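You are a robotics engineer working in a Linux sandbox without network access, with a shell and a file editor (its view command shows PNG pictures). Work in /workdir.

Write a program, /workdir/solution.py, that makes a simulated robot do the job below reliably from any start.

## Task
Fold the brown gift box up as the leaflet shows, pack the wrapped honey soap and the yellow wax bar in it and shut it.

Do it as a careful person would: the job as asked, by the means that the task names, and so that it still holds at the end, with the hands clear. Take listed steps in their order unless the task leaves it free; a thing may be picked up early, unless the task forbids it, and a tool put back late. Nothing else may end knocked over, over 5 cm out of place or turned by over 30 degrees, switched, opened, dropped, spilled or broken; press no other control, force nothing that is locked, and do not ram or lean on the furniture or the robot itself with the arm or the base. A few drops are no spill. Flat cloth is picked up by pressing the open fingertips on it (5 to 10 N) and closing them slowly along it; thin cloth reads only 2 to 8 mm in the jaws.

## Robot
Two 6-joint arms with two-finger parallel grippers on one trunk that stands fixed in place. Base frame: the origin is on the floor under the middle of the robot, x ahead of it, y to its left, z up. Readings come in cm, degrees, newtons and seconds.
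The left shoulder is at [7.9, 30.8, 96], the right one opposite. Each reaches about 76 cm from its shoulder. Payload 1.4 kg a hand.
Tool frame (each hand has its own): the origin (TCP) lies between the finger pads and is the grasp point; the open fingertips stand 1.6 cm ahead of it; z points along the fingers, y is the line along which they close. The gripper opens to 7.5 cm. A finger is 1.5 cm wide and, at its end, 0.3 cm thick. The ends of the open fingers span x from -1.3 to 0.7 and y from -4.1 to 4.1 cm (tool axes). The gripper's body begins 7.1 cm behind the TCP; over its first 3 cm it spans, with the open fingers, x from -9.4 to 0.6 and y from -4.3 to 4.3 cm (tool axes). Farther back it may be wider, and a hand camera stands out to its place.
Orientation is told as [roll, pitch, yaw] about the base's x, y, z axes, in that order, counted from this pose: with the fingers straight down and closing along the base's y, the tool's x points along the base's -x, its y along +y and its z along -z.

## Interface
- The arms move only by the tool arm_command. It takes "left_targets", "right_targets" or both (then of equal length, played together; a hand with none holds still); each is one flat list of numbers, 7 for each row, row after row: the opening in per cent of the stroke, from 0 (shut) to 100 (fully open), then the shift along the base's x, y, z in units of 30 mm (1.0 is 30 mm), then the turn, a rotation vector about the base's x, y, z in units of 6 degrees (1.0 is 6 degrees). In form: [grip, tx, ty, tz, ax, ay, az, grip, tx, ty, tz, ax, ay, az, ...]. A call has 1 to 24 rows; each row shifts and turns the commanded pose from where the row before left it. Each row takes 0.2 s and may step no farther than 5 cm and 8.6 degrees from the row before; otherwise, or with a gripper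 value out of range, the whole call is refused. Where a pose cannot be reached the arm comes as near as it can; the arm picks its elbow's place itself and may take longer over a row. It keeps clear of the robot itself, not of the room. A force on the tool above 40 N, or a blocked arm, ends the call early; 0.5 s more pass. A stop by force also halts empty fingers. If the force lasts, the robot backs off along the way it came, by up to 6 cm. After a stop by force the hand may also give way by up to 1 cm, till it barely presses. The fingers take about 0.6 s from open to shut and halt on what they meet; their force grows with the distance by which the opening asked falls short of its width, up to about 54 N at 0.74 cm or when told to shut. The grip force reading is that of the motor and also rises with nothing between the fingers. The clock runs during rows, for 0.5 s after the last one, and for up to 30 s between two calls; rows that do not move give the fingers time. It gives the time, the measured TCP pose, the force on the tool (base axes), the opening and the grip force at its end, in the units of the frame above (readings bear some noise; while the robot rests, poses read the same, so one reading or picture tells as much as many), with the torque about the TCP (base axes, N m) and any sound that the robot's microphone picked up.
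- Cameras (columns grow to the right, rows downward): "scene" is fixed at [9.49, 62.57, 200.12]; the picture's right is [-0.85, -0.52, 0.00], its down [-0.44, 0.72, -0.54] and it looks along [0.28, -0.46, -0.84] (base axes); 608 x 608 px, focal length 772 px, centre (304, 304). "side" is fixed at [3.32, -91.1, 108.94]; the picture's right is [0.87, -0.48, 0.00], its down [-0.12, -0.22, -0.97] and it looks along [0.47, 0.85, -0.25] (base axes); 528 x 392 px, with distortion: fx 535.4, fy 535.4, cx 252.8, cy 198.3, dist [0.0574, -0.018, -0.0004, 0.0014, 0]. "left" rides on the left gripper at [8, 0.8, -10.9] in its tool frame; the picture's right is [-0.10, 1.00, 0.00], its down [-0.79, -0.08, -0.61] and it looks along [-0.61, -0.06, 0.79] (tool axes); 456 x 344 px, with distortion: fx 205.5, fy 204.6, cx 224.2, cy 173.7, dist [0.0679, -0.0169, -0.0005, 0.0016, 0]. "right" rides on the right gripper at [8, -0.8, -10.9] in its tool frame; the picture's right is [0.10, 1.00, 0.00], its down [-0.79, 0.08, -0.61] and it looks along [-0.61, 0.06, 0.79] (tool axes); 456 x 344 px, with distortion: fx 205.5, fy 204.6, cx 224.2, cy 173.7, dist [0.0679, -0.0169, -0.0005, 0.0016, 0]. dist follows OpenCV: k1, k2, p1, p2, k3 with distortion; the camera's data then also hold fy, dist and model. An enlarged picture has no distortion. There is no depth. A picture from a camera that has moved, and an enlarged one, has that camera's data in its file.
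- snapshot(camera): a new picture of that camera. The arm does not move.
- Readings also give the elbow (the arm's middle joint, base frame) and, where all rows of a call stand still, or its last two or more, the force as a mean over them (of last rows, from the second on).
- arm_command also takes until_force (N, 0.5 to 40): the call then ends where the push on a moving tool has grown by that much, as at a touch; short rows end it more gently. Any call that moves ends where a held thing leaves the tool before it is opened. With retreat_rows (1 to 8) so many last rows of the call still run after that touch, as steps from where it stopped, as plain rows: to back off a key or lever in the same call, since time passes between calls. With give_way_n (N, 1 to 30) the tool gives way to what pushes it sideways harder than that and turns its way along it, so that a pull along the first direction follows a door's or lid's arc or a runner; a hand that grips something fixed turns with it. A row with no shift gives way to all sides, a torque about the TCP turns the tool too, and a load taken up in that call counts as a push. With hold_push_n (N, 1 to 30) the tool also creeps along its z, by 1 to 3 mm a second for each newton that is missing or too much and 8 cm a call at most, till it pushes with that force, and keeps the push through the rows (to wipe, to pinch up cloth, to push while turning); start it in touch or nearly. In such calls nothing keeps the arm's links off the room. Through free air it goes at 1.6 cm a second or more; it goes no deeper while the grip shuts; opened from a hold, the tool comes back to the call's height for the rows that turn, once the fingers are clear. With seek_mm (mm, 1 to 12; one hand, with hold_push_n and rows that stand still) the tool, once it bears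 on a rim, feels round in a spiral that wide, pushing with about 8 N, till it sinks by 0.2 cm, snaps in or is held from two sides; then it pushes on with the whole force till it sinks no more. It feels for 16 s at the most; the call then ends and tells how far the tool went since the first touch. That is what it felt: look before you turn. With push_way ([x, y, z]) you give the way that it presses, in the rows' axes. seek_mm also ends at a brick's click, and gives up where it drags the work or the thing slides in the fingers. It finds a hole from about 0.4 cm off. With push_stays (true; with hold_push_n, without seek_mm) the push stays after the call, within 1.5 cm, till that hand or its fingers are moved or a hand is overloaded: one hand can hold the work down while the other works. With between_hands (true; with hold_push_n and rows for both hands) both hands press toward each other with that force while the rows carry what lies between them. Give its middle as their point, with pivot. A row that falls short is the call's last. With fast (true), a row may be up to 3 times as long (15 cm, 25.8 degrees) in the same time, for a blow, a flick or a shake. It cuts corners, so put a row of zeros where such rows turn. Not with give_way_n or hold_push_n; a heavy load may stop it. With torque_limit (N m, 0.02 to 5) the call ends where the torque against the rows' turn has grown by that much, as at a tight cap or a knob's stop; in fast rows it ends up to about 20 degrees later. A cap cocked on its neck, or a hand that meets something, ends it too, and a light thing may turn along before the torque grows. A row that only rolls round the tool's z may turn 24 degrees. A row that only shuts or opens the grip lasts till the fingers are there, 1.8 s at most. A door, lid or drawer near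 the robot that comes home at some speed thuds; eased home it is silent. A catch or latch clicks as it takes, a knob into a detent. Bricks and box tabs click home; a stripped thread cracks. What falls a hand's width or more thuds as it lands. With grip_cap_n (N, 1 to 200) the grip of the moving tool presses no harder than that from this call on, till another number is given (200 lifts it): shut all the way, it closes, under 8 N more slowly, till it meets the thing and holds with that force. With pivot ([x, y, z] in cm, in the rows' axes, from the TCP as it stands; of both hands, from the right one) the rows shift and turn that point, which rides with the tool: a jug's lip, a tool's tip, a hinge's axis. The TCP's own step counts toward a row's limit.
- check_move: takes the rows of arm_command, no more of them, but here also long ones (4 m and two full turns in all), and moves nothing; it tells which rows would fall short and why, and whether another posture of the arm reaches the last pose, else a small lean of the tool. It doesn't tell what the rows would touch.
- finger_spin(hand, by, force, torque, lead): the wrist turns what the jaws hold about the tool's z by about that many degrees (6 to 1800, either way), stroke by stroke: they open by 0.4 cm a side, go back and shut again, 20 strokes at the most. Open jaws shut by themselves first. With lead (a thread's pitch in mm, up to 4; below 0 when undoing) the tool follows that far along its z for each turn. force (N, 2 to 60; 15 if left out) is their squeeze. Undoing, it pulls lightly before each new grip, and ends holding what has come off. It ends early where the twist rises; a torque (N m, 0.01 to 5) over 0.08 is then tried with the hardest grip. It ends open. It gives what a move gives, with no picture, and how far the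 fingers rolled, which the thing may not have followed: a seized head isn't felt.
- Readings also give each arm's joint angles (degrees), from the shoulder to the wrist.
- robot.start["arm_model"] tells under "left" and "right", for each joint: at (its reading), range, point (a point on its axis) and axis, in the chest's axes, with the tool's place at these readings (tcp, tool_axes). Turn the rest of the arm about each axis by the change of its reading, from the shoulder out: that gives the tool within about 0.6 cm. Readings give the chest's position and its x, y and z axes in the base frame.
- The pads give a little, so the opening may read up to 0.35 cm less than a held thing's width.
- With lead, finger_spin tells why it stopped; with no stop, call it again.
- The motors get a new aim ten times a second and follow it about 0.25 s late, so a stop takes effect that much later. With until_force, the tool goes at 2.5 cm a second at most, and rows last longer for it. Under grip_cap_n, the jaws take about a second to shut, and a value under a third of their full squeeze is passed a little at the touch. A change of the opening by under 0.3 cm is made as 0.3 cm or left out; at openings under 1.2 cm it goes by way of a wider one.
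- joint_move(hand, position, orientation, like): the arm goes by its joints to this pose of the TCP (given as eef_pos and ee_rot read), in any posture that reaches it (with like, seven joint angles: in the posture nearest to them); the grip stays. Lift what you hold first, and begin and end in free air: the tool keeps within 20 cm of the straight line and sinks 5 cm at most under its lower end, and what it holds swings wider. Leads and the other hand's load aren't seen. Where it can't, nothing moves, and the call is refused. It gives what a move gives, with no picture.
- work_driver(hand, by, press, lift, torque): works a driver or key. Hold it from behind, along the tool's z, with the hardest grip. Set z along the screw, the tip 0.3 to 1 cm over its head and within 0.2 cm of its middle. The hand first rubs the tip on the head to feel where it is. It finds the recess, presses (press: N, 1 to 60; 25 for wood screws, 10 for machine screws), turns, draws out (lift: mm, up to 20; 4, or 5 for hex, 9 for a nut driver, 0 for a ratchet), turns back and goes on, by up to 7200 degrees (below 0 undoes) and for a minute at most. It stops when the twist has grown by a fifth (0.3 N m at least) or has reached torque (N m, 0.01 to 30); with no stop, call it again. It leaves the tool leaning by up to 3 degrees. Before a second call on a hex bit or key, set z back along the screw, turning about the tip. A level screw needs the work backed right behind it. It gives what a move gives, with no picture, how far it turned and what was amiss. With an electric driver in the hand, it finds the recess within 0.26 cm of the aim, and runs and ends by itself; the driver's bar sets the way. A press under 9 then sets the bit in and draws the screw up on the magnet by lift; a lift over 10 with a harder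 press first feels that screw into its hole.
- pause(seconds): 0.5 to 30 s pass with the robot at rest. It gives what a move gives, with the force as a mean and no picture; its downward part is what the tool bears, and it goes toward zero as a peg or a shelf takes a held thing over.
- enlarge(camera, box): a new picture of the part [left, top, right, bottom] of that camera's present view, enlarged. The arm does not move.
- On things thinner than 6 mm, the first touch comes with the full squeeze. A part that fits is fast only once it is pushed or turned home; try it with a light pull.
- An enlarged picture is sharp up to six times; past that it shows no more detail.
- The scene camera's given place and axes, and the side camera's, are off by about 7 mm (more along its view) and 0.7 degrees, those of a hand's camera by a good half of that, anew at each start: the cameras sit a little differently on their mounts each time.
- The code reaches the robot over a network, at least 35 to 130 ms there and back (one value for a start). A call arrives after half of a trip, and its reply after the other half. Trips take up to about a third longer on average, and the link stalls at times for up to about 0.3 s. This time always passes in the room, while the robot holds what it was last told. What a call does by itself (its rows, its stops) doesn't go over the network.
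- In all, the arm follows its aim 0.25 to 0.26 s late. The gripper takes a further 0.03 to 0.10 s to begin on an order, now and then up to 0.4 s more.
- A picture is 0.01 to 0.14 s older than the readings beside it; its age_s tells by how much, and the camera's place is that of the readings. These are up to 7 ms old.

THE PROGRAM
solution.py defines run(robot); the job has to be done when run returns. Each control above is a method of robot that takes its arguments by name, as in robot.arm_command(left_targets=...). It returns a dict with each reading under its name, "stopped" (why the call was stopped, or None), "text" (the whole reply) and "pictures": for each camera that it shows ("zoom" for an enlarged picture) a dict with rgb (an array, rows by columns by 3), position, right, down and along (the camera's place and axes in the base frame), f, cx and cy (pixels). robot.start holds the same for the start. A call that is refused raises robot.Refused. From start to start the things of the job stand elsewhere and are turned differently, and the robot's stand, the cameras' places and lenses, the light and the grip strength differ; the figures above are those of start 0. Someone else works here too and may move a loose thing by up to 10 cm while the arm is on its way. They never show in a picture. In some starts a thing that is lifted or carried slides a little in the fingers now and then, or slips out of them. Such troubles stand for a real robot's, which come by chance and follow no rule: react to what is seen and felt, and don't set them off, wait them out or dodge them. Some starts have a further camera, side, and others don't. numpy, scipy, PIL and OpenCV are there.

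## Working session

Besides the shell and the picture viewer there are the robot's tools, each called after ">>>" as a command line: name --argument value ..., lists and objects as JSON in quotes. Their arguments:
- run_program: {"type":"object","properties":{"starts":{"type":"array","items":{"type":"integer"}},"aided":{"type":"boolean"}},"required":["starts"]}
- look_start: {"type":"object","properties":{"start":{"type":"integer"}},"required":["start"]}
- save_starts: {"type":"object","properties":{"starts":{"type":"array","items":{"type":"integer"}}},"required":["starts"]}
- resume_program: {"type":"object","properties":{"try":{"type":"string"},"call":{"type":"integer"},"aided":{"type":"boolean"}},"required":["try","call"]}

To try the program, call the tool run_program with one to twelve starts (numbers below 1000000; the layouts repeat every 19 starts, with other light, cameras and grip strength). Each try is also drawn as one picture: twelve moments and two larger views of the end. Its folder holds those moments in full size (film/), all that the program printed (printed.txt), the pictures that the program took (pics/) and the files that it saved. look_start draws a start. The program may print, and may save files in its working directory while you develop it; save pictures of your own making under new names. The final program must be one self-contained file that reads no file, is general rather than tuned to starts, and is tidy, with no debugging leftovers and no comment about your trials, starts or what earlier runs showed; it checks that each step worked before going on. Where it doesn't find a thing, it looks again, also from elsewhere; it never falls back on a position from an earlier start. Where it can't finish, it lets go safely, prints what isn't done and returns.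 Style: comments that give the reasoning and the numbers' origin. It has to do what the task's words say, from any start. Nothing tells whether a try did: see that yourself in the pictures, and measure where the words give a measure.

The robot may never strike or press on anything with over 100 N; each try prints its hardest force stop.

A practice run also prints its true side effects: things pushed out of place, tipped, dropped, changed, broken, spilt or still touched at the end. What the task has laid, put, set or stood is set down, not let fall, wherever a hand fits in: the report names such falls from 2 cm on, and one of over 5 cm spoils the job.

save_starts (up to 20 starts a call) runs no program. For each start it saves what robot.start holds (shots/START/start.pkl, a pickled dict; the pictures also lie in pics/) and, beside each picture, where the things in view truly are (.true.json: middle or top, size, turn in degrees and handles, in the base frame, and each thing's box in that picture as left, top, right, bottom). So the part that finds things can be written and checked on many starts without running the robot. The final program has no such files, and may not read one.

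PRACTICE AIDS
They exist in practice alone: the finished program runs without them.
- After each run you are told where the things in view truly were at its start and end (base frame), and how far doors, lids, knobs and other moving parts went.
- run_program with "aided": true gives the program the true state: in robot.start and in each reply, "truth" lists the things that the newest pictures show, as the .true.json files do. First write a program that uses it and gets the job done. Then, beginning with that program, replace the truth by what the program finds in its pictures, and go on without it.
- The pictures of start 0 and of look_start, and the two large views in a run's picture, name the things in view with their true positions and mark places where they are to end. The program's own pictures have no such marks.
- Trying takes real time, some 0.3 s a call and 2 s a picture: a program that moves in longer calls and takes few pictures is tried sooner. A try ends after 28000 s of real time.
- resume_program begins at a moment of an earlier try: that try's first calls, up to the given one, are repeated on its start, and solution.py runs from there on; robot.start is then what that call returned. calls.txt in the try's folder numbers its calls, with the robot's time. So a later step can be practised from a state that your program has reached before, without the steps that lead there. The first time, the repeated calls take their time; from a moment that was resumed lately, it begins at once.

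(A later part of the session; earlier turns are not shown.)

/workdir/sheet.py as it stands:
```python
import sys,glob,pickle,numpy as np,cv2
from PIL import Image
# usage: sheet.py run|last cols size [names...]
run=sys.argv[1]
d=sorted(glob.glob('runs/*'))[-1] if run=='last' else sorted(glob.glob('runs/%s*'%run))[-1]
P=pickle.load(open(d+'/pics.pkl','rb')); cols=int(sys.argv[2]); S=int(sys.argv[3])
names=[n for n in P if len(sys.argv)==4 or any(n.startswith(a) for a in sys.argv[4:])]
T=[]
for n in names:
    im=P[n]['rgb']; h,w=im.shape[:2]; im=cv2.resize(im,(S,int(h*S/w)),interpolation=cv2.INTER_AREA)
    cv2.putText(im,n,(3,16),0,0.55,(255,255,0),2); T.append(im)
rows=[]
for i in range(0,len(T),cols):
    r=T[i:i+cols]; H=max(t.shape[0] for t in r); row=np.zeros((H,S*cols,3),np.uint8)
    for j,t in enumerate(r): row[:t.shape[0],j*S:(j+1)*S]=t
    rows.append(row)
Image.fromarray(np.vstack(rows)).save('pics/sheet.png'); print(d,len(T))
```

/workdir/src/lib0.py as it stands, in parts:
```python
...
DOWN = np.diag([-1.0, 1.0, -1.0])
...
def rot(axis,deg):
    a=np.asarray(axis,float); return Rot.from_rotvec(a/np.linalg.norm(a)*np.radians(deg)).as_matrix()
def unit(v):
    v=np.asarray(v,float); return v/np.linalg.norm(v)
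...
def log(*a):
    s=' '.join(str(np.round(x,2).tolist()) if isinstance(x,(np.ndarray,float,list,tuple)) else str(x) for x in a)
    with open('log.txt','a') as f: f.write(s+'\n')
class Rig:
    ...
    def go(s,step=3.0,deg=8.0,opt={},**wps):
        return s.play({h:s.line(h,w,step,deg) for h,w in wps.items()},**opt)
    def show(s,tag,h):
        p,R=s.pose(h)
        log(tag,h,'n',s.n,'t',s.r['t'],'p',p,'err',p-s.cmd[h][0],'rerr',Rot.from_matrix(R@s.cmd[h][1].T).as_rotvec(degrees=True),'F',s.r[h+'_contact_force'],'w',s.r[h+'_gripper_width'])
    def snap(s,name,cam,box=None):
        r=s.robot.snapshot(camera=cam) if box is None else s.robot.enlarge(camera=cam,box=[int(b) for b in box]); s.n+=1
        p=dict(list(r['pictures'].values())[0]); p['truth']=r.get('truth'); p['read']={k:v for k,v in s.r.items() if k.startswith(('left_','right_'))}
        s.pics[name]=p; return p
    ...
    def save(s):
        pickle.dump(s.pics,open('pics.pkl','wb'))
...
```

>>> run_program --starts '[0]' --aided true

```text
start 0: the program ran to its end; ended at 9 s after 11 calls; force stops 0; side effects: none; picture: runs/006_start0/film.png
truly, at the start (base frame, cm): brown gift box middle [43.5, -10.7, 74.1], turned -52.0 degrees; wrapped honey soap middle [69.2, 17.1, 75.0], turned -170.0 degrees; brown gift box inside top [43.8, -10.4, 74.3], turned -52.0 degrees; yellow wax bar middle [55.1, -43.3, 74.8], turned -160.0 degrees; brown gift box left inner wall middle [31.7, 4.7, 74.1], turned to 0.0 degrees (shut 90.0, open 0.0); brown gift box right front ear middle [43.8, -24.8, 74.1], turned to -0.0 degrees (shut 90.0, open 0.0); brown gift box left wall top middle [33.8, 2.0, 74.1], turned to 0.0 degrees (shut 90.0, open 0.0); brown gift box left lid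 wing middle [50.6, 8.0, 74.1], turned to 0.0 degrees (shut 90.0, open 0.0)
truly, at the end (base frame, cm): brown gift box middle [43.5, -10.7, 74.1], turned -52.0 degrees; wrapped honey soap middle [69.2, 17.1, 75.0], turned -170.0 degrees; brown gift box inside top [43.8, -10.4, 74.3], turned -52.0 degrees; yellow wax bar middle [55.1, -43.3, 74.8], turned -160.0 degrees; brown gift box right front ear middle [43.8, -24.8, 74.1], turned to -0.0 degrees (shut 90.0, open 0.0); brown gift box front wall middle [36.8, -15.8, 74.1], turned to 0.0 degrees (shut 90.0, open 0.0); brown gift box right outer wall middle [51.1, -20.6, 74.1], turned to -0.0 degrees (shut 90.0, open 0.0); brown gift box right wall top middle [53.3, -23.3, 74.1], turned to 0.0 degrees (shut 90.0, open 0.0); brown gift box left front ear middle [29.9, -6.8, 74.1], turned to -0.0 degrees (shut 90.0, open 0.0); brown gift box right inner wall middle [55.3, -26.1, 74.1], turned to 0.0 degrees (shut 90.0, open 0.0); brown gift box right back ear middle [57.1, -14.6, 74.1], turned to 0.0 degrees (shut 90.0, open 0.0); brown gift box left outer wall middle [35.9, -0.7, 74.1], turned to -0.0 degrees (shut 90.0, open 0.0); brown gift box back wall middle [50.3, -5.4, 74.1], turned to -0.0 degrees (shut 90.0, open 0.0); brown gift box left wall top middle [33.8, 2.0, 74.1], turned to 0.0 degrees (shut 90.0, open 0.0); brown gift box left back ear middle [43.3, 3.5, 74.1], turned to 0.0 degrees (shut 90.0, open 0.0); brown gift box left inner wall middle [31.7, 4.7, 74.1], turned to 0.0 degrees (shut 90.0, open 0.0)
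truly, parts that move: brown gift box left inner wall turns from 90 (shut) to 0 (open) degrees: 0 at the start, 0 to 0 on the way, 0 at the end; brown gift box right front ear turns from 90 (shut) to 0 (open) degrees: -0 at the start, -0 to -0 on the way, -0 at the end; brown gift box left wall top turns from 90 (shut) to 0 (open) degrees: 0 at the start, 0 to 0 on the way, 0 at the end; brown gift box left lid wing turns from 90 (shut) to 0 (open) degrees: 0 at the start, 0 to 0 on the way, 0 at the end; brown gift box front wall turns from 90 (shut) to 0 (open) degrees: 0 at the start, 0 to 0 on the way, 0 at the end; brown gift box right outer wall turns from 90 (shut) to 0 (open) degrees: -0 at the start, -0 to -0 on the way, -0 at the end; brown gift box right wall top turns from 90 (shut) to 0 (open) degrees: 0 at the start, 0 to 0 on the way, 0 at the end; brown gift box left front ear turns from 90 (shut) to 0 (open) degrees: -0 at the start, -0 to -0 on the way, -0 at the end
```

```bash
cd /workdir; python3 gm.py
```

```text
(no output)
```

View /workdir/pics/sheet.png

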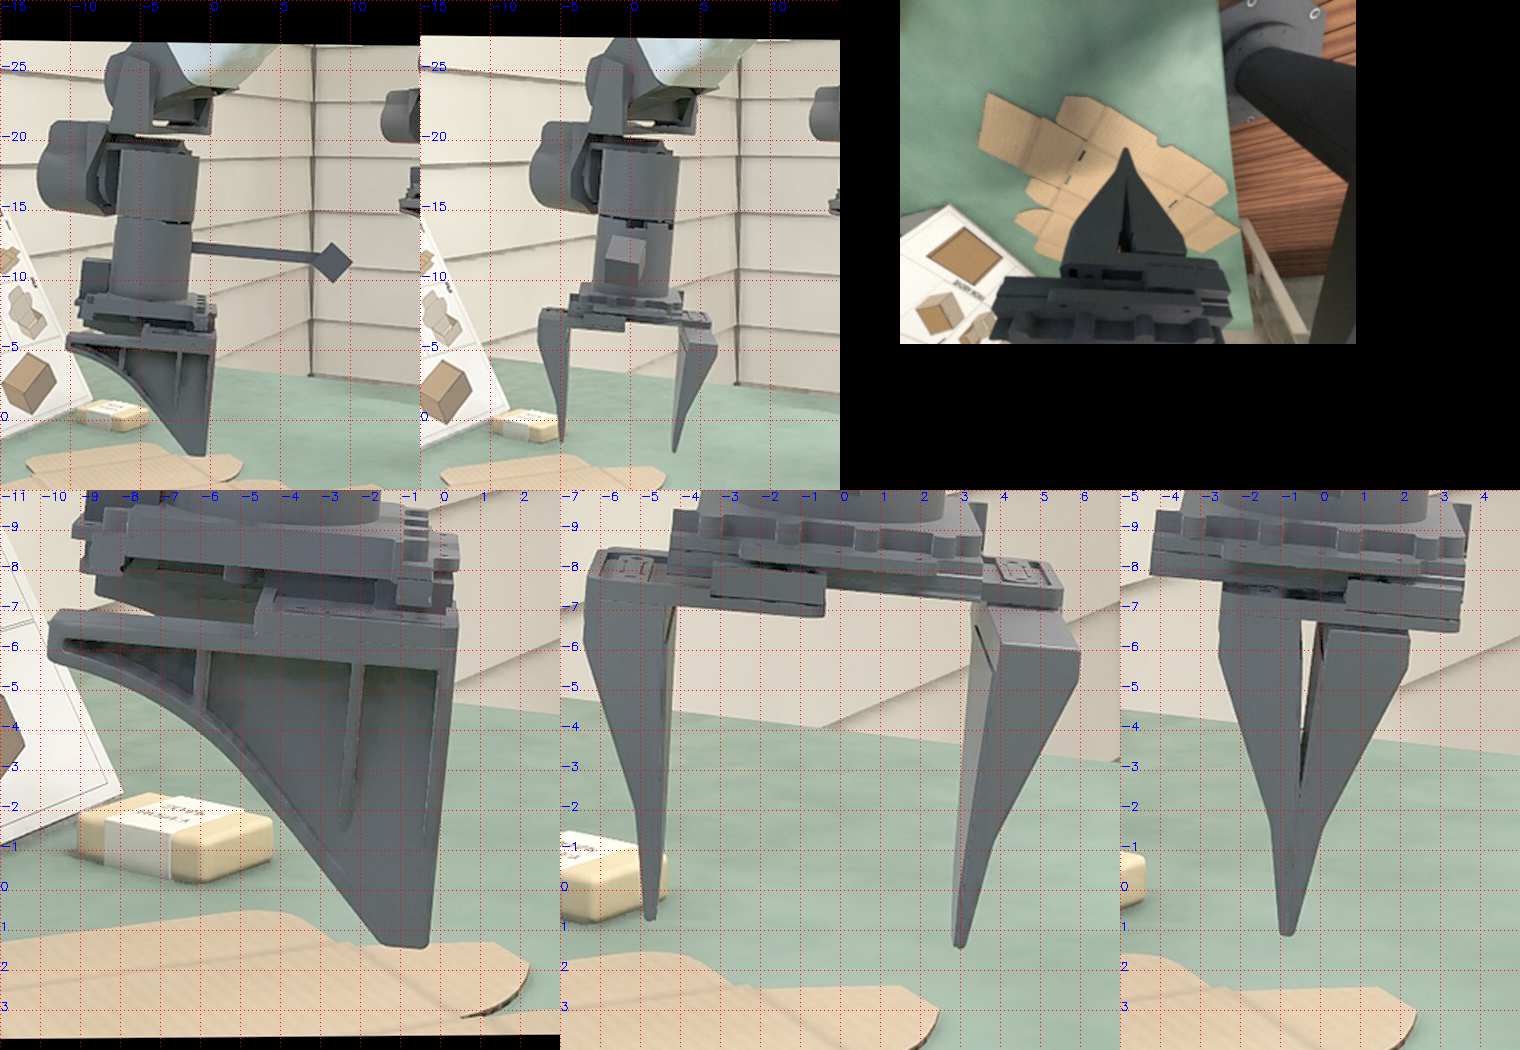

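```bash
cd /workdir
cat > src/lib1.py <<'EOF'
TABLE=74.0; T=0.28
def _m(p): return [(-u,v) for u,v in p]
def _sym(p): return p+_m(p)[::-1]
PANELS={'base':(None,None,None,_sym([(9.33,-5.4),(9.33,5.4)])),
 'front':('base',(0,-5.4),(-1,0),_sym([(0.01,-10.63),(0.55,-10.78),(0.98,-11.2),(1.09,-11.71),(9.05,-11.71),(9.05,-5.4)])),
 'back':('base',(0,5.4),(1,0),_sym([(9.05,5.4),(9.05,11.75)])),
 'lid':('back',(0,11.69),(1,0),_sym([(8.3,11.69),(8.3,22.25)])),
 'tuck':('lid',(0,22.16),(1,0),_sym([(7.77,22.16),(7.77,25.78),(7.62,26.55),(7.05,27.35),(6.42,27.76),(5.55,27.94)]))}
for sd,s in (('R',1),('L',-1)):
    f=(lambda p:p) if s>0 else _m
    ear=[(9.0,5.77),(13.65,5.77),(14.02,6.17),(14.02,9.94),(11.48,11.37),(9.0,11.53)]
    PANELS['fear'+sd]=('front',(9*s,0),(0,-s),f([(u,-v) for u,v in ear]))
    PANELS['bear'+sd]=('back',(9*s,0),(0,-s),f(ear))
    PANELS['outer'+sd]=('base',(9.33*s,0),(0,-s),f([(9.33,-5.42),(9.95,-5.56),(15.72,-5.56),(15.72,5.56),(9.95,5.56),(9.33,5.42)]))
    PANELS['top'+sd]=('outer'+sd,(15.63*s,0),(0,-s),f([(15.63,-5.12),(16.31,-5.1),(16.31,5.1),(15.63,5.12)]))
    PANELS['inner'+sd]=('top'+sd,(16.31*s,0),(0,-s),f([(16.31,-5.1),(22.48,-4.82),(22.48,-3.93),(22.78,-3.68),(22.78,-2.0),(22.48,-1.78),(22.48,1.78),(22.78,2.0),(22.78,3.68),(22.48,3.93),(22.48,4.82),(16.31,5.1)]))
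    PANELS['wing'+sd]=('lid',(8.17*s,0),(0,-s),f([(8.17,12.05),(9.12,12.16),(9.98,12.5),(10.92,13.12),(11.85,14.0),(12.82,15.2),(13.63,16.46),(13.63,19.66),(8.17,21.66)]))
def H(R=np.eye(3),p=(0,0,0)):
    M=np.eye(4); M[:3,:3]=R; M[:3,3]=p; return M
def ap(M,P): return np.asarray(P,float)@M[:3,:3].T+M[:3,3]
def rodr(a,deg):
    t=np.radians(deg); K=np.array([[0,-a[2],a[1]],[a[2],0,-a[0]],[-a[1],a[0],0]]); return np.eye(3)+np.sin(t)*K+(1-np.cos(t))*K@K
def about(p,a,deg):
    R=rodr(a,deg); return H(R,p-R@p)
def box_frame(x,y,yaw): return H(rodr(Z,yaw),(x,y,TABLE))
def fold(ang):
    M={}
    for n,(par,p,a,_) in PANELS.items():
        M[n]=np.eye(4) if par is None else M[par]@about(np.array([*p,T/2]),np.array([*a,0.]),ang.get(n,0.))
    return M
def poly3(n,w): 
    p=np.array(PANELS[n][3]); return np.c_[p,np.full(len(p),w)]
def cam_pose(c): return H(np.stack([c['right'],c['down'],c['along']],1),c['position'])
def ortho(M):
    u,_,vt=np.linalg.svd(M[:3,:3]); return H(u@vt,M[:3,3])
def projM(c,M,P):
    d=(P-M[:3,3])@M[:3,:3]; z=np.maximum(d[...,2],0.5); x=d[...,0]/z; y=d[...,1]/z
    if 'dist' in c:
        k1,k2,p1,p2,k3=c['dist']; r2=np.minimum(x*x+y*y,2.6); k=1+r2*(k1+r2*(k2+r2*k3))
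        x,y=x*k+2*p1*x*y+p2*(r2+2*x*x),y*k+p1*(r2+2*y*y)+2*p2*x*y
    return np.stack([c['cx']+c['f']*x,c['cy']+c.get('fy',c['f'])*y],-1)
def dens(P,step=0.7):
    out=[]
    for a,b in zip(P,np.roll(P,-1,0)):
        n=max(1,int(np.linalg.norm(b-a)/step)); out+=[a+(b-a)*i/n for i in range(n)]
    return np.array(out)
def overlay(c,M,B,ang,scale=1,col=(255,0,255)):
    im=cv2.resize(c['rgb'],None,fx=scale,fy=scale,interpolation=cv2.INTER_CUBIC); F=fold(ang)
    for n in PANELS:
        q=projM(c,M,ap(B@F[n],dens(poly3(n,T))))*scale-0.5
        cv2.polylines(im,[np.round(np.clip(q,-3e3,3e3)*16).astype(np.int32)],True,col,1,cv2.LINE_AA,4)
    return im
class Kin:
    def __init__(s,start,h):
        m=start['arm_model'][h]; k=[0,1,3,4,5,6]; c=np.array(start['chest position'])
        s.q0=np.array(m['at'])[k]; s.pt=np.array(m['point'])[k]+c; s.ax=np.array([unit(m['axis'][i]) for i in k]); s.lim=np.array(m['range'])[k]
        s.T0=ortho(H(np.array(m['tool_axes']).T,np.array(m['tcp'])+c))
    def fk(s,q,full=False):
        M=np.eye(4); pts=[];axs=[]
        for i in range(6):
            pts.append(ap(M,s.pt[i])); axs.append(M[:3,:3]@s.ax[i]); M=M@about(s.pt[i],s.ax[i],q[i]-s.q0[i])
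        return (M@s.T0,np.array(pts),np.array(axs)) if full else M@s.T0
    def jac(s,q):
        M,pts,axs=s.fk(q,True); return M,np.vstack([np.cross(axs,M[:3,3]-pts).T*np.pi/180,axs.T])
    def ik(s,p,R,q):
        q=np.array(q,float)
        for _ in range(60):
            M,J=s.jac(q); e=np.r_[p-M[:3,3],Rot.from_matrix(R@M[:3,:3].T).as_rotvec(degrees=True)]
            if np.abs(e).max()<0.02: return q,True
            d=np.linalg.solve(J.T@J+1e-4*np.eye(6),J.T@e); q=np.clip(q+d*min(1,15/np.abs(d).max()),s.lim[:,0],s.lim[:,1])
        return q,False
def truth_box(tr):
    b=[t for t in tr if t['name']=='brown gift box'][0]; return b['centre'][0],b['centre'][1],b['yaw']
EOF
cat > mk.sh <<'EOF'
#!/bin/bash
cat src/lib0.py src/lib1.py "$@" > solution.py
EOF
cat > exp/e2.py <<'EOF'
def run(robot):
    g=Rig(robot); rng=np.random.default_rng(1)
    x,y,yaw=truth_box(robot.start['truth'])
    for h,s in (('right',-1),('left',1)):
        K=Kin(robot.start,h); q=K.q0; n=0
        g.snap(h+'_open',h); g.snap(h+'_openz',h,[150,110,310,230])
        while n<22:
            p=np.array([x+rng.uniform(-6,10),y+rng.uniform(-12,12)+s*5,rng.uniform(79,90)])
            R=rot(X,-s*rng.uniform(-10,45))@rot(Y,rng.uniform(-25,15))@rot(Z,rng.uniform(-100,100))@DOWN
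            q2,ok=K.ik(p,R,q)
            if not ok or (np.minimum(q2-K.lim[:,0],K.lim[:,1]-q2)<8).any(): continue
            if min((p+R@v)[2] for v in ([-9.5,4,-5],[-9.5,-4,-5],[10,0,-11],[0,4,1.6],[0,-4,1.6]))<77: continue
            q=q2; g.go(**{h:[(p,R,100)]}); g.snap('%s%02d'%(h,n),h); g.show('at',h); n+=1
        g.go(**{h:[((30,s*50,95),DOWN,100)]})
    g.pics['start']={'rgb':robot.start['pictures']['scene']['rgb'],'start':robot.start}
    g.save()
EOF
./mk.sh exp/e2.py
```

```text
(no output)
```

>>> run_program --starts '[1]' --aided true

```text
start 1: the program ran to its end; ended at 109 s after 94 calls; force stops 0; side effects: none; picture: runs/007_start1/film.png
truly, at the start (base frame, cm): brown gift box middle [35.6, -8.9, 74.1], turned -98.0 degrees; wrapped honey soap middle [48.4, 18.2, 75.0], turned 131.0 degrees; brown gift box inside top [36.0, -9.0, 74.3], turned -98.0 degrees; yellow wax bar middle [48.1, -35.0, 74.8], turned -161.0 degrees; brown gift box right inner wall middle [33.0, -28.2, 74.1], turned to 0.0 degrees (shut 90.0, open 0.0); brown gift box left inner wall middle [38.2, 10.3, 74.1], turned to 0.0 degrees (shut 90.0, open 0.0); brown gift box right wall top middle [33.4, -24.8, 74.1], turned to 0.0 degrees (shut 90.0, open 0.0); brown gift box left wall top middle [37.7, 6.9, 74.1], turned to 0.0 degrees (shut 90.0, open 0.0); brown gift box right outer wall middle [33.9, -21.3, 74.1], turned to -0.0 degrees (shut 90.0, open 0.0); brown gift box left front ear middle [28.8, 3.5, 74.1], turned to -0.0 degrees (shut 90.0, open 0.0); brown gift box right front ear middle [25.7, -19.1, 74.1], turned to -0.0 degrees (shut 90.0, open 0.0); brown gift box right back ear middle [42.4, -21.3, 74.1], turned to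 0.0 degrees (shut 90.0, open 0.0); brown gift box left outer wall middle [37.3, 3.5, 74.1], turned to -0.0 degrees (shut 90.0, open 0.0)
truly, at the end (base frame, cm): brown gift box middle [35.6, -8.9, 74.1], turned -98.0 degrees; wrapped honey soap middle [48.4, 18.2, 75.0], turned 131.0 degrees; brown gift box inside top [36.0, -9.0, 74.3], turned -98.0 degrees; yellow wax bar middle [48.1, -35.0, 74.8], turned -161.0 degrees; brown gift box right inner wall middle [33.0, -28.2, 74.1], turned to 0.0 degrees (shut 90.0, open 0.0); brown gift box right wall top middle [33.4, -24.8, 74.1], turned to 0.0 degrees (shut 90.0, open 0.0); brown gift box right outer wall middle [33.9, -21.3, 74.1], turned to -0.0 degrees (shut 90.0, open 0.0); brown gift box right back ear middle [42.4, -21.3, 74.1], turned to 0.0 degrees (shut 90.0, open 0.0); brown gift box right front ear middle [25.7, -19.1, 74.1], turned to -0.0 degrees (shut 90.0, open 0.0); brown gift box right lid wing middle [51.0, -21.6, 74.1], turned to 0.0 degrees (shut 90.0, open 0.0)
truly, parts that move: brown gift box right inner wall turns from 90 (shut) to 0 (open) degrees: 0 at the start, 0 to 0 on the way, 0 at the end; brown gift box left inner wall turns from 90 (shut) to 0 (open) degrees: 0 at the start, 0 to 0 on the way, 0 at the end; brown gift box right wall top turns from 90 (shut) to 0 (open) degrees: 0 at the start, 0 to 0 on the way, 0 at the end; brown gift box left wall top turns from 90 (shut) to 0 (open) degrees: 0 at the start, 0 to 0 on the way, 0 at the end; brown gift box right outer wall turns from 90 (shut) to 0 (open) degrees: -0 at the start, -0 to -0 on the way, -0 at the end; brown gift box left front ear turns from 90 (shut) to 0 (open) degrees: -0 at the start, -0 to -0 on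 the way, -0 at the end; brown gift box right front ear turns from 90 (shut) to 0 (open) degrees: -0 at the start, -0 to -0 on the way, -0 at the end; brown gift box right back ear turns from 90 (shut) to 0 (open) degrees: 0 at the start, 0 to 0 on the way, 0 at the end
```

```bash
cd /workdir; cut -c1-170 $(ls -d runs/* | tail -1)/log.txt | head -14; python3 sheet.py last 5 300 right0 right_ left0
```

```text
at right n 4 t 4.0 p [42.68, -16.19, 85.3] err [-0.16, -0.11, 0.25] rerr [0.29, -0.13, 0.04] F [-6.8, -4.3, -0.5] w 7.51
at right n 6 t 5.8 p [34.81, -7.03, 82.16] err [-0.07, -0.05, -0.18] rerr [-0.2, 0.48, 0.28] F [3.3, 0.5, 0.0] w 7.51
at right n 8 t 9.5 p [33.05, -19.31, 87.2] err [0.19, 0.29, -0.05] rerr [0.18, 0.26, 0.18] F [1.5, 1.4, -0.8] w 7.51
at right n 10 t 11.3 p [44.85, -8.83, 84.92] err [-0.14, -0.32, -0.03] rerr [-0.07, 0.37, 0.14] F [-4.4, -3.5, -0.4] w 7.51
at right n 12 t 13.2 p [37.9, -23.09, 85.91] err [0.04, 0.03, 0.05] rerr [-0.38, -0.3, 0.14] F [-5.2, 2.3, 0.6] w 7.51
at right n 14 t 15.1 p [30.16, -13.13, 84.14] err [-0.07, 0.08, 0.09] rerr [0.5, -0.41, 0.42] F [0.9, 0.2, 2.0] w 7.51
at right n 16 t 16.8 p [38.95, -19.77, 88.3] err [-0.14, -0.11, 0.06] rerr [-0.26, 0.13, 0.21] F [3.7, 1.7, 0.8] w 7.51
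at right n 18 t 18.7 p [31.91, -6.29, 86.55] err [-0.06, -0.06, 0.03] rerr [0.0, 0.34, 0.14] F [3.6, 1.3, 0.0] w 7.51
at right n 20 t 21.4 p [32.77, -23.96, 88.42] err [0.11, -0.02, 0.01] rerr [0.07, -0.29, 0.27] F [-6.6, 3.7, -0.3] w 7.51
at right n 22 t 23.2 p [34.15, -25.66, 86.42] err [0.17, 0.07, 0.32] rerr [0.19, -0.34, 0.53] F [0.4, -0.6, 0.9] w 7.51
at right n 24 t 25.3 p [33.12, -10.55, 87.87] err [0.08, 0.01, 0.01] rerr [-0.14, 0.09, 0.25] F [2.7, -1.0, 1.1] w 7.51
at right n 26 t 28.8 p [44.04, -15.82, 85.77] err [0.12, -0.07, 0.29] rerr [0.21, -0.01, -0.15] F [-3.7, -2.4, 1.4] w 7.51
at right n 28 t 33.0 p [42.86, -4.78, 85.93] err [0.03, -0.13, -0.33] rerr [-0.28, 0.2, 0.28] F [8.7, 3.7, -0.4] w 7.51
at right n 30 t 35.2 p [42.9, -24.14, 87.74] err [-0.0, 0.25, -0.34] rerr [-0.04, 0.5, 0.41] F [6.8, -0.3, 0.3] w 7.51
runs/007_start1 22
```

View /workdir/pics/sheet.png

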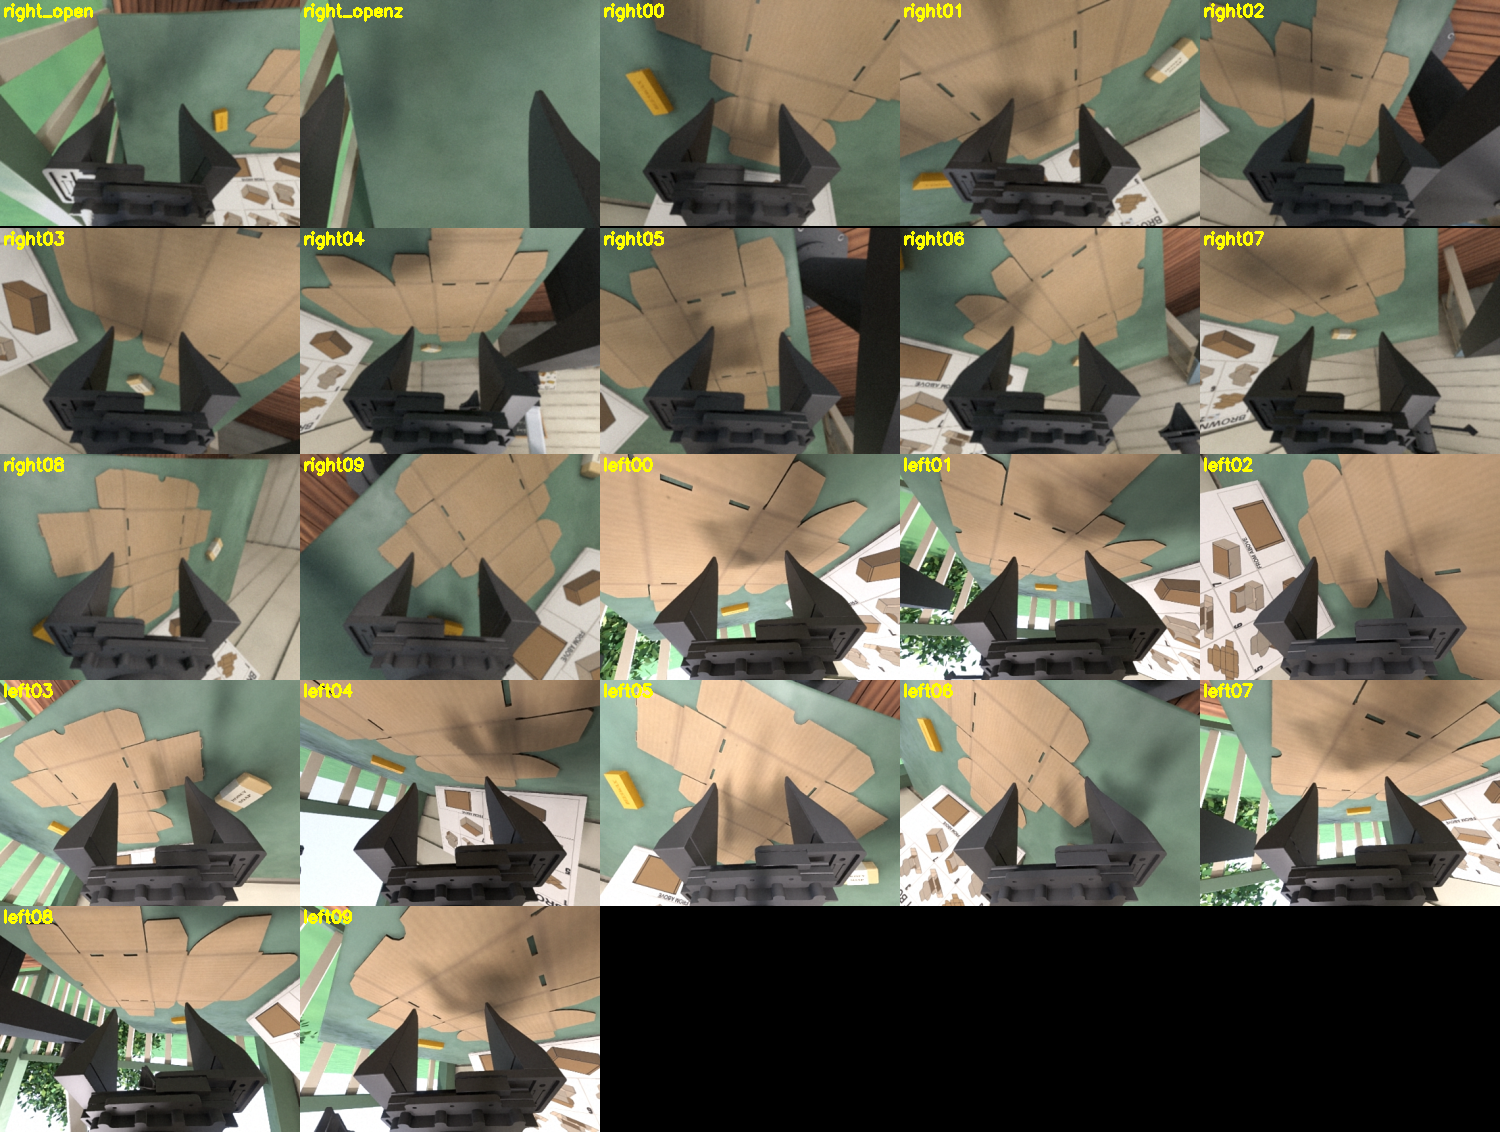

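```bash
cd /workdir; cat > src/lib2.py <<'EOF'
from scipy.ndimage import map_coordinates
def _samples(step=0.6):
    out={}
    for n in PANELS:
        P=poly3(n,0.); area=np.sum(P[:,0]*np.roll(P[:,1],-1)-P[:,1]*np.roll(P[:,0],-1)); pts=[];tan=[]
        for a,b in zip(P,np.roll(P,-1,0)):
            L=np.linalg.norm(b-a)
            if L<0.5: continue
            k=max(1,int(L/step))
            for i in range(k): pts.append(a+(b-a)*(i+.5)/k); tan.append((b-a)/L*np.sign(area))
        tan=np.array(tan); out[n]=(np.array(pts),tan,np.cross(tan,Z))
    return out
SAMPLES=_samples()
def prep(c):
    if 'hue' not in c:
        im=cv2.GaussianBlur(c['rgb'].astype(np.float32),(0,0),0.7)+6
        c['hue']=np.log(im[...,0]/im[...,1]); c['sat']=np.log(im[...,1]/im[...,2]); c['val']=im[...,1]
    return c
def model_mask(c,M,B,F):
    m=np.zeros(c['rgb'].shape[:2],np.uint8)
    for n in PANELS:
        for w in (0,T):
            q=projM(c,M,ap(B@F[n],dens(poly3(n,w),1.5)))-0.5
            cv2.fillPoly(m,[np.round(np.clip(q,-3e3,3e3)*16).astype(np.int32)],1,cv2.LINE_8,4)
    return m
def find_edges(c,M,B,ang,reach):
    """silhouette points of the model matched to card/table borders; reach in cm"""
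    prep(c); F=fold(ang); mask=model_mask(c,M,B,F); h,w=mask.shape
    names=[];loc=[];Q=[];N=[];S=[]
    for n,(p,t,o) in SAMPLES.items():
        A=B@F[n]; q0=projM(c,M,ap(A,p)); q1=projM(c,M,ap(A,p+[0,0,T]))
        d=projM(c,M,ap(A,p+0.05*t))-q0; d/=np.linalg.norm(d,axis=1)[:,None]+1e-9; nn=np.c_[d[:,1],-d[:,0]]
        nn*=np.sign(((projM(c,M,ap(A,p+0.05*o))-q0)*nn).sum(1))[:,None]
        up=((q1-q0)*nn).sum(1)>0; q=np.where(up[:,None],q1,q0); z=(ap(A,p)-M[:3,3])@M[:3,2]
        e=np.floor(q+nn*2.5).astype(int); ok=(z>3)&(e[:,0]>2)&(e[:,0]<w-3)&(e[:,1]>2)&(e[:,1]<h-3)
        ok[ok]=mask[e[ok,1],e[ok,0]]==0
        names+=[n]*ok.sum(); loc.append((p+up[:,None]*[0,0,T])[ok]); Q.append(q[ok]); N.append(nn[ok]); S.append(c['f']/z[ok])
    names=np.array(names); loc,Q,N,S=map(np.concatenate,(loc,Q,N,S))
    if len(Q)==0: return names,loc,Q,N,S,0
    r=np.maximum(reach*S,2.5); K=int(min(r.max(),80))+5; k=np.arange(-K,K+1)
    P=Q[:,None]+N[:,None]*k[None,:,None]-0.5
    get=lambda a: map_coordinates(c[a],[P[...,1],P[...,0]],order=1,mode='constant',cval=0)
    hue,sat=get('hue'),get('sat')
    card=(hue>0.08)&(hue<0.42)&(sat>0.12); green=(hue<-0.08)&(sat>-0.02)
    cross=(hue[:,3:-4]>0)&(hue[:,4:-3]<=0)&(card[:,1:-6]|card[:,:-7])&green[:,6:-1]&green[:,7:]
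    pos=k[3:-4]+hue[:,3:-4]/np.maximum(hue[:,3:-4]-hue[:,4:-3],1e-6)
    cost=np.where(cross&(np.abs(pos)<=r[:,None]),np.abs(pos),1e9); j=cost.argmin(1); i=np.arange(len(j)); ok=cost[i,j]<1e8
    return names[ok],loc[ok],(Q+N*pos[i,j][:,None])[ok],N[ok],S[ok],len(Q)
def fit(cams,state,x0,sig,reaches=(2,1.5,1,0.6,0.4,0.3,0.2,0.2),prior=None):
    """state(x)->(camera poses,B,ang); residuals in cm at the card"""
    x=np.array(x0,float); prior=x.copy() if prior is None else prior; sig=np.array(sig,float)
    for reach in reaches:
        Ms,B,ang=state(x); E=[find_edges(c,M,B,ang,reach) for c,M in zip(cams,Ms)]
        def res(x):
            Ms,B,ang=state(x); F=fold(ang); out=[]
            for c,M,(names,loc,Q,N,S,_) in zip(cams,Ms,E):
                P=np.empty_like(loc)
                for n in set(names): P[names==n]=ap(B@F[n],loc[names==n])
                out.append(((projM(c,M,P)-Q)*N).sum(1)/S)
            return np.concatenate(out)
        r=res(x); J=np.stack([(res(x+np.eye(len(x))[i]*0.01)-r)/0.01 for i in range(len(x))],1); d=np.zeros(len(x))
        for _ in range(5):
            e=r+J@d; w=1/(1+(e/(0.3*reach))**2)**2/(0.15+0.3*reach)**2
            A=J.T@(J*w[:,None])+np.diag(1/sig**2); d=np.linalg.solve(A,-J.T@(w*r)-(x-prior)/sig**2)
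        x=x+d
    e=r+J@d
    return x,dict(n=len(e),of=sum(k[5] for k in E),rms=float(np.sqrt(np.mean(e**2))) if len(e) else 9,sd=np.sqrt(np.diag(np.linalg.inv(A))))
def nudge(M,x,p):
    R=Rot.from_rotvec(x[3:6],degrees=True).as_matrix(); return H(R,p-R@p+x[:3])@M
EOF
cat > mk.sh <<'EOF'
#!/bin/bash
cat src/lib0.py src/lib1.py src/lib2.py "$@" > solution.py
EOF
cat > L.py <<'EOF'
import glob
from PIL import Image
for f in ('lib0','lib1','lib2'): exec(open('/workdir/src/%s.py'%f).read())
np.set_printoptions(precision=2,suppress=True,linewidth=160)
def load(run='last'):
    d=sorted(glob.glob('/workdir/runs/*'))[-1] if run=='last' else sorted(glob.glob('/workdir/runs/%s*'%run))[-1]
    return pickle.load(open(d+'/pics.pkl','rb'))
def tile(T,cols,S=None):
    if S: T=[cv2.resize(t,(S,int(t.shape[0]*S/t.shape[1])),interpolation=cv2.INTER_AREA) for t in T]
    h=max(t.shape[0] for t in T); w=max(t.shape[1] for t in T); W=np.zeros((h*((len(T)+cols-1)//cols),w*cols,3),np.uint8)
    for i,t in enumerate(T): W[i//cols*h:i//cols*h+t.shape[0],i%cols*w:i%cols*w+t.shape[1]]=t
    Image.fromarray(W).save('/workdir/pics/sheet.png')
def readT(r,h): return H(Rot.from_euler('xyz',r[h+'_ee_rot'],degrees=True).as_matrix()@DOWN,r[h+'_eef_pos'])
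EOF
cat > a1.py <<'EOF'
from L import *
P=load('007'); B=box_frame(35.6,-8.92,-97.8); ims=[]; D={}
for n,c in P.items():
    if not n[-1].isdigit(): continue
    h=n[:-2]; M0=ortho(cam_pose(c)); Tr=readT(c['read'],h); p=Tr[:3,3]
    x,i=fit([c],lambda x:([nudge(M0,x,p)],B,{}),np.zeros(6),[1,1,1,5,5,5],reaches=(3,3,2,2,1.5,1,.6,.4,.3,.2,.2))
    print(n,x,i['n'],i['of'],round(i['rms'],3),i['sd'].max().round(2)); ims.append(overlay(c,nudge(M0,x,p),B,{}))
    D[n]=(x,i,c['read'],M0)
pickle.dump(D,open('exp/cal1.pkl','wb'))
tile(ims[:6]+ims[22:28],4)
EOF
python3 a1.py
```

```text
right00 [-0.56 -0.04  0.4   1.01 -0.77 -6.79] 106 142 0.041 0.52
right01 [-0.67 -0.27  0.41  2.58  2.04 -5.03] 109 150 0.039 0.48
right02 [-0.61 -1.07  0.13  2.03  1.19 -5.9 ] 165 213 0.056 0.17
right03 [-0.37 -1.6  -0.09  2.86  1.73 -4.73] 96 130 0.045 0.61
right04 [-0.46 -1.04  0.31  2.04  2.52 -5.18] 207 224 0.06 0.15
right05 [-0.64 -1.03  0.11  1.15  0.11 -6.67] 96 192 0.03 0.3
right06 [-0.92 -0.63  0.4   1.99  1.85 -5.66] 167 202 0.047 0.18
right07 [-0.88 -1.01 -0.18  1.79  3.59 -4.19] 117 122 0.049 0.57
right08 [-0.11 -0.28  0.97  1.13  2.24 -5.53] 187 254 0.066 0.19
right09 [ 0.15  0.08  1.03  1.38  1.17 -5.97] 138 188 0.052 0.25
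right10 [-0.83 -0.57  0.67  3.    3.77 -3.5 ] 108 156 0.053 0.45
right11 [-0.48 -1.11  0.28  1.32 -0.25 -6.76] 169 228 0.058 0.21
right12 [ 0.23 -0.07  0.48  0.4   0.92 -6.49] 148 200 0.042 0.27
right13 [-0.41  0.35  0.7   2.83  0.18 -6.06] 106 110 0.033 0.53
right14 [-0.72  0.11  0.32  3.26 -0.44 -5.87] 88 111 0.032 0.47
right15 [-0.47 -0.42  0.92  1.5   2.93 -5.27] 125 225 0.042 0.23
right16 [ 0.07 -0.1   0.72  1.76  1.15 -6.14] 122 163 0.038 0.39
right17 [-0.96 -0.86  0.27  2.8   0.25 -5.7 ] 95 148 0.035 0.35
right18 [-0.58  0.04  0.86  1.63  0.97 -6.13] 124 144 0.038 0.29
right19 [-0.51 -0.06  0.44  1.42  1.54 -5.9 ] 108 159 0.045 0.59
right20 [-0.92 -0.17  0.38  2.85  0.95 -5.46] 169 226 0.05 0.14
right21 [-0.24 -1.33  0.13  0.99  3.89 -4.64] 117 123 0.063 0.56
left00 [-0.46  0.18 -0.14  0.05 -0.52  3.47] 122 168 0.029 0.26
left01 [-0.47  0.18 -0.18  1.2   0.26  3.04] 185 224 0.061 0.14
left02 [ 0.29 -0.37  0.27 -0.22  0.29  3.47] 90 121 0.028 0.48
left03 [-0.16 -0.24 -0.13  0.97 -1.02  3.22] 201 247 0.041 0.18
left04 [-0.4  -0.2   0.01 -0.58  0.79  2.78] 120 136 0.028 0.43
left05 [ 0.21 -0.46 -0.27  0.9  -1.21  3.09] 132 246 0.046 0.23
left06 [ 0.11 -0.39  0.01  0.81  0.19  2.9 ] 143 190 0.033 0.19
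left07 [-0.42  0.16 -0.17  0.03  0.17  3.22] 143 175 0.039 0.2
left08 [-0.4   0.41 -0.29  2.54  0.24  2.31] 202 219 0.066 0.14
left09 [-0.5  -0.18 -0.15 -0.15 -0.13  2.96] 129 173 0.044 0.24
left10 [-0.35  0.31 -0.34  0.93 -0.27  3.18] 115 116 0.044 0.51
left11 [-0.52  0.16 -0.19 -0.49 -0.9   3.13] 161 228 0.04 0.15
left12 [-0.48  0.26 -0.25  0.44  0.5   2.94] 142 143 0.056 0.36
left13 [-0.5   0.18 -0.21  0.58  0.45  2.84] 129 134 0.036 0.36
left14 [-0.54 -0.04  0.    0.76 -1.87  3.1 ] 113 184 0.033 0.32
left15 [-0.53  0.05 -0.11 -0.06  0.42  2.95] 168 204 0.076 0.16
left16 [ 0.06 -0.48 -0.    0.31 -0.7   3.15] 145 187 0.037 0.26
left17 [-0.23 -0.32 -0.03  0.47  0.55  2.27] 83 138 0.032 0.65
left18 [-0.03 -0.29  0.05 -0.65  0.42  2.91] 94 126 0.027 0.57
left19 [-0.02 -0.42 -0.1  -0.01 -0.48  3.29] 102 170 0.04 0.36
left20 [-0.44 -0.17 -0.05  0.9   0.8   2.67] 171 216 0.054 0.15
left21 [-0.38  0.31 -0.23  0.62 -0.36  3.31] 128 149 0.036 0.28
```

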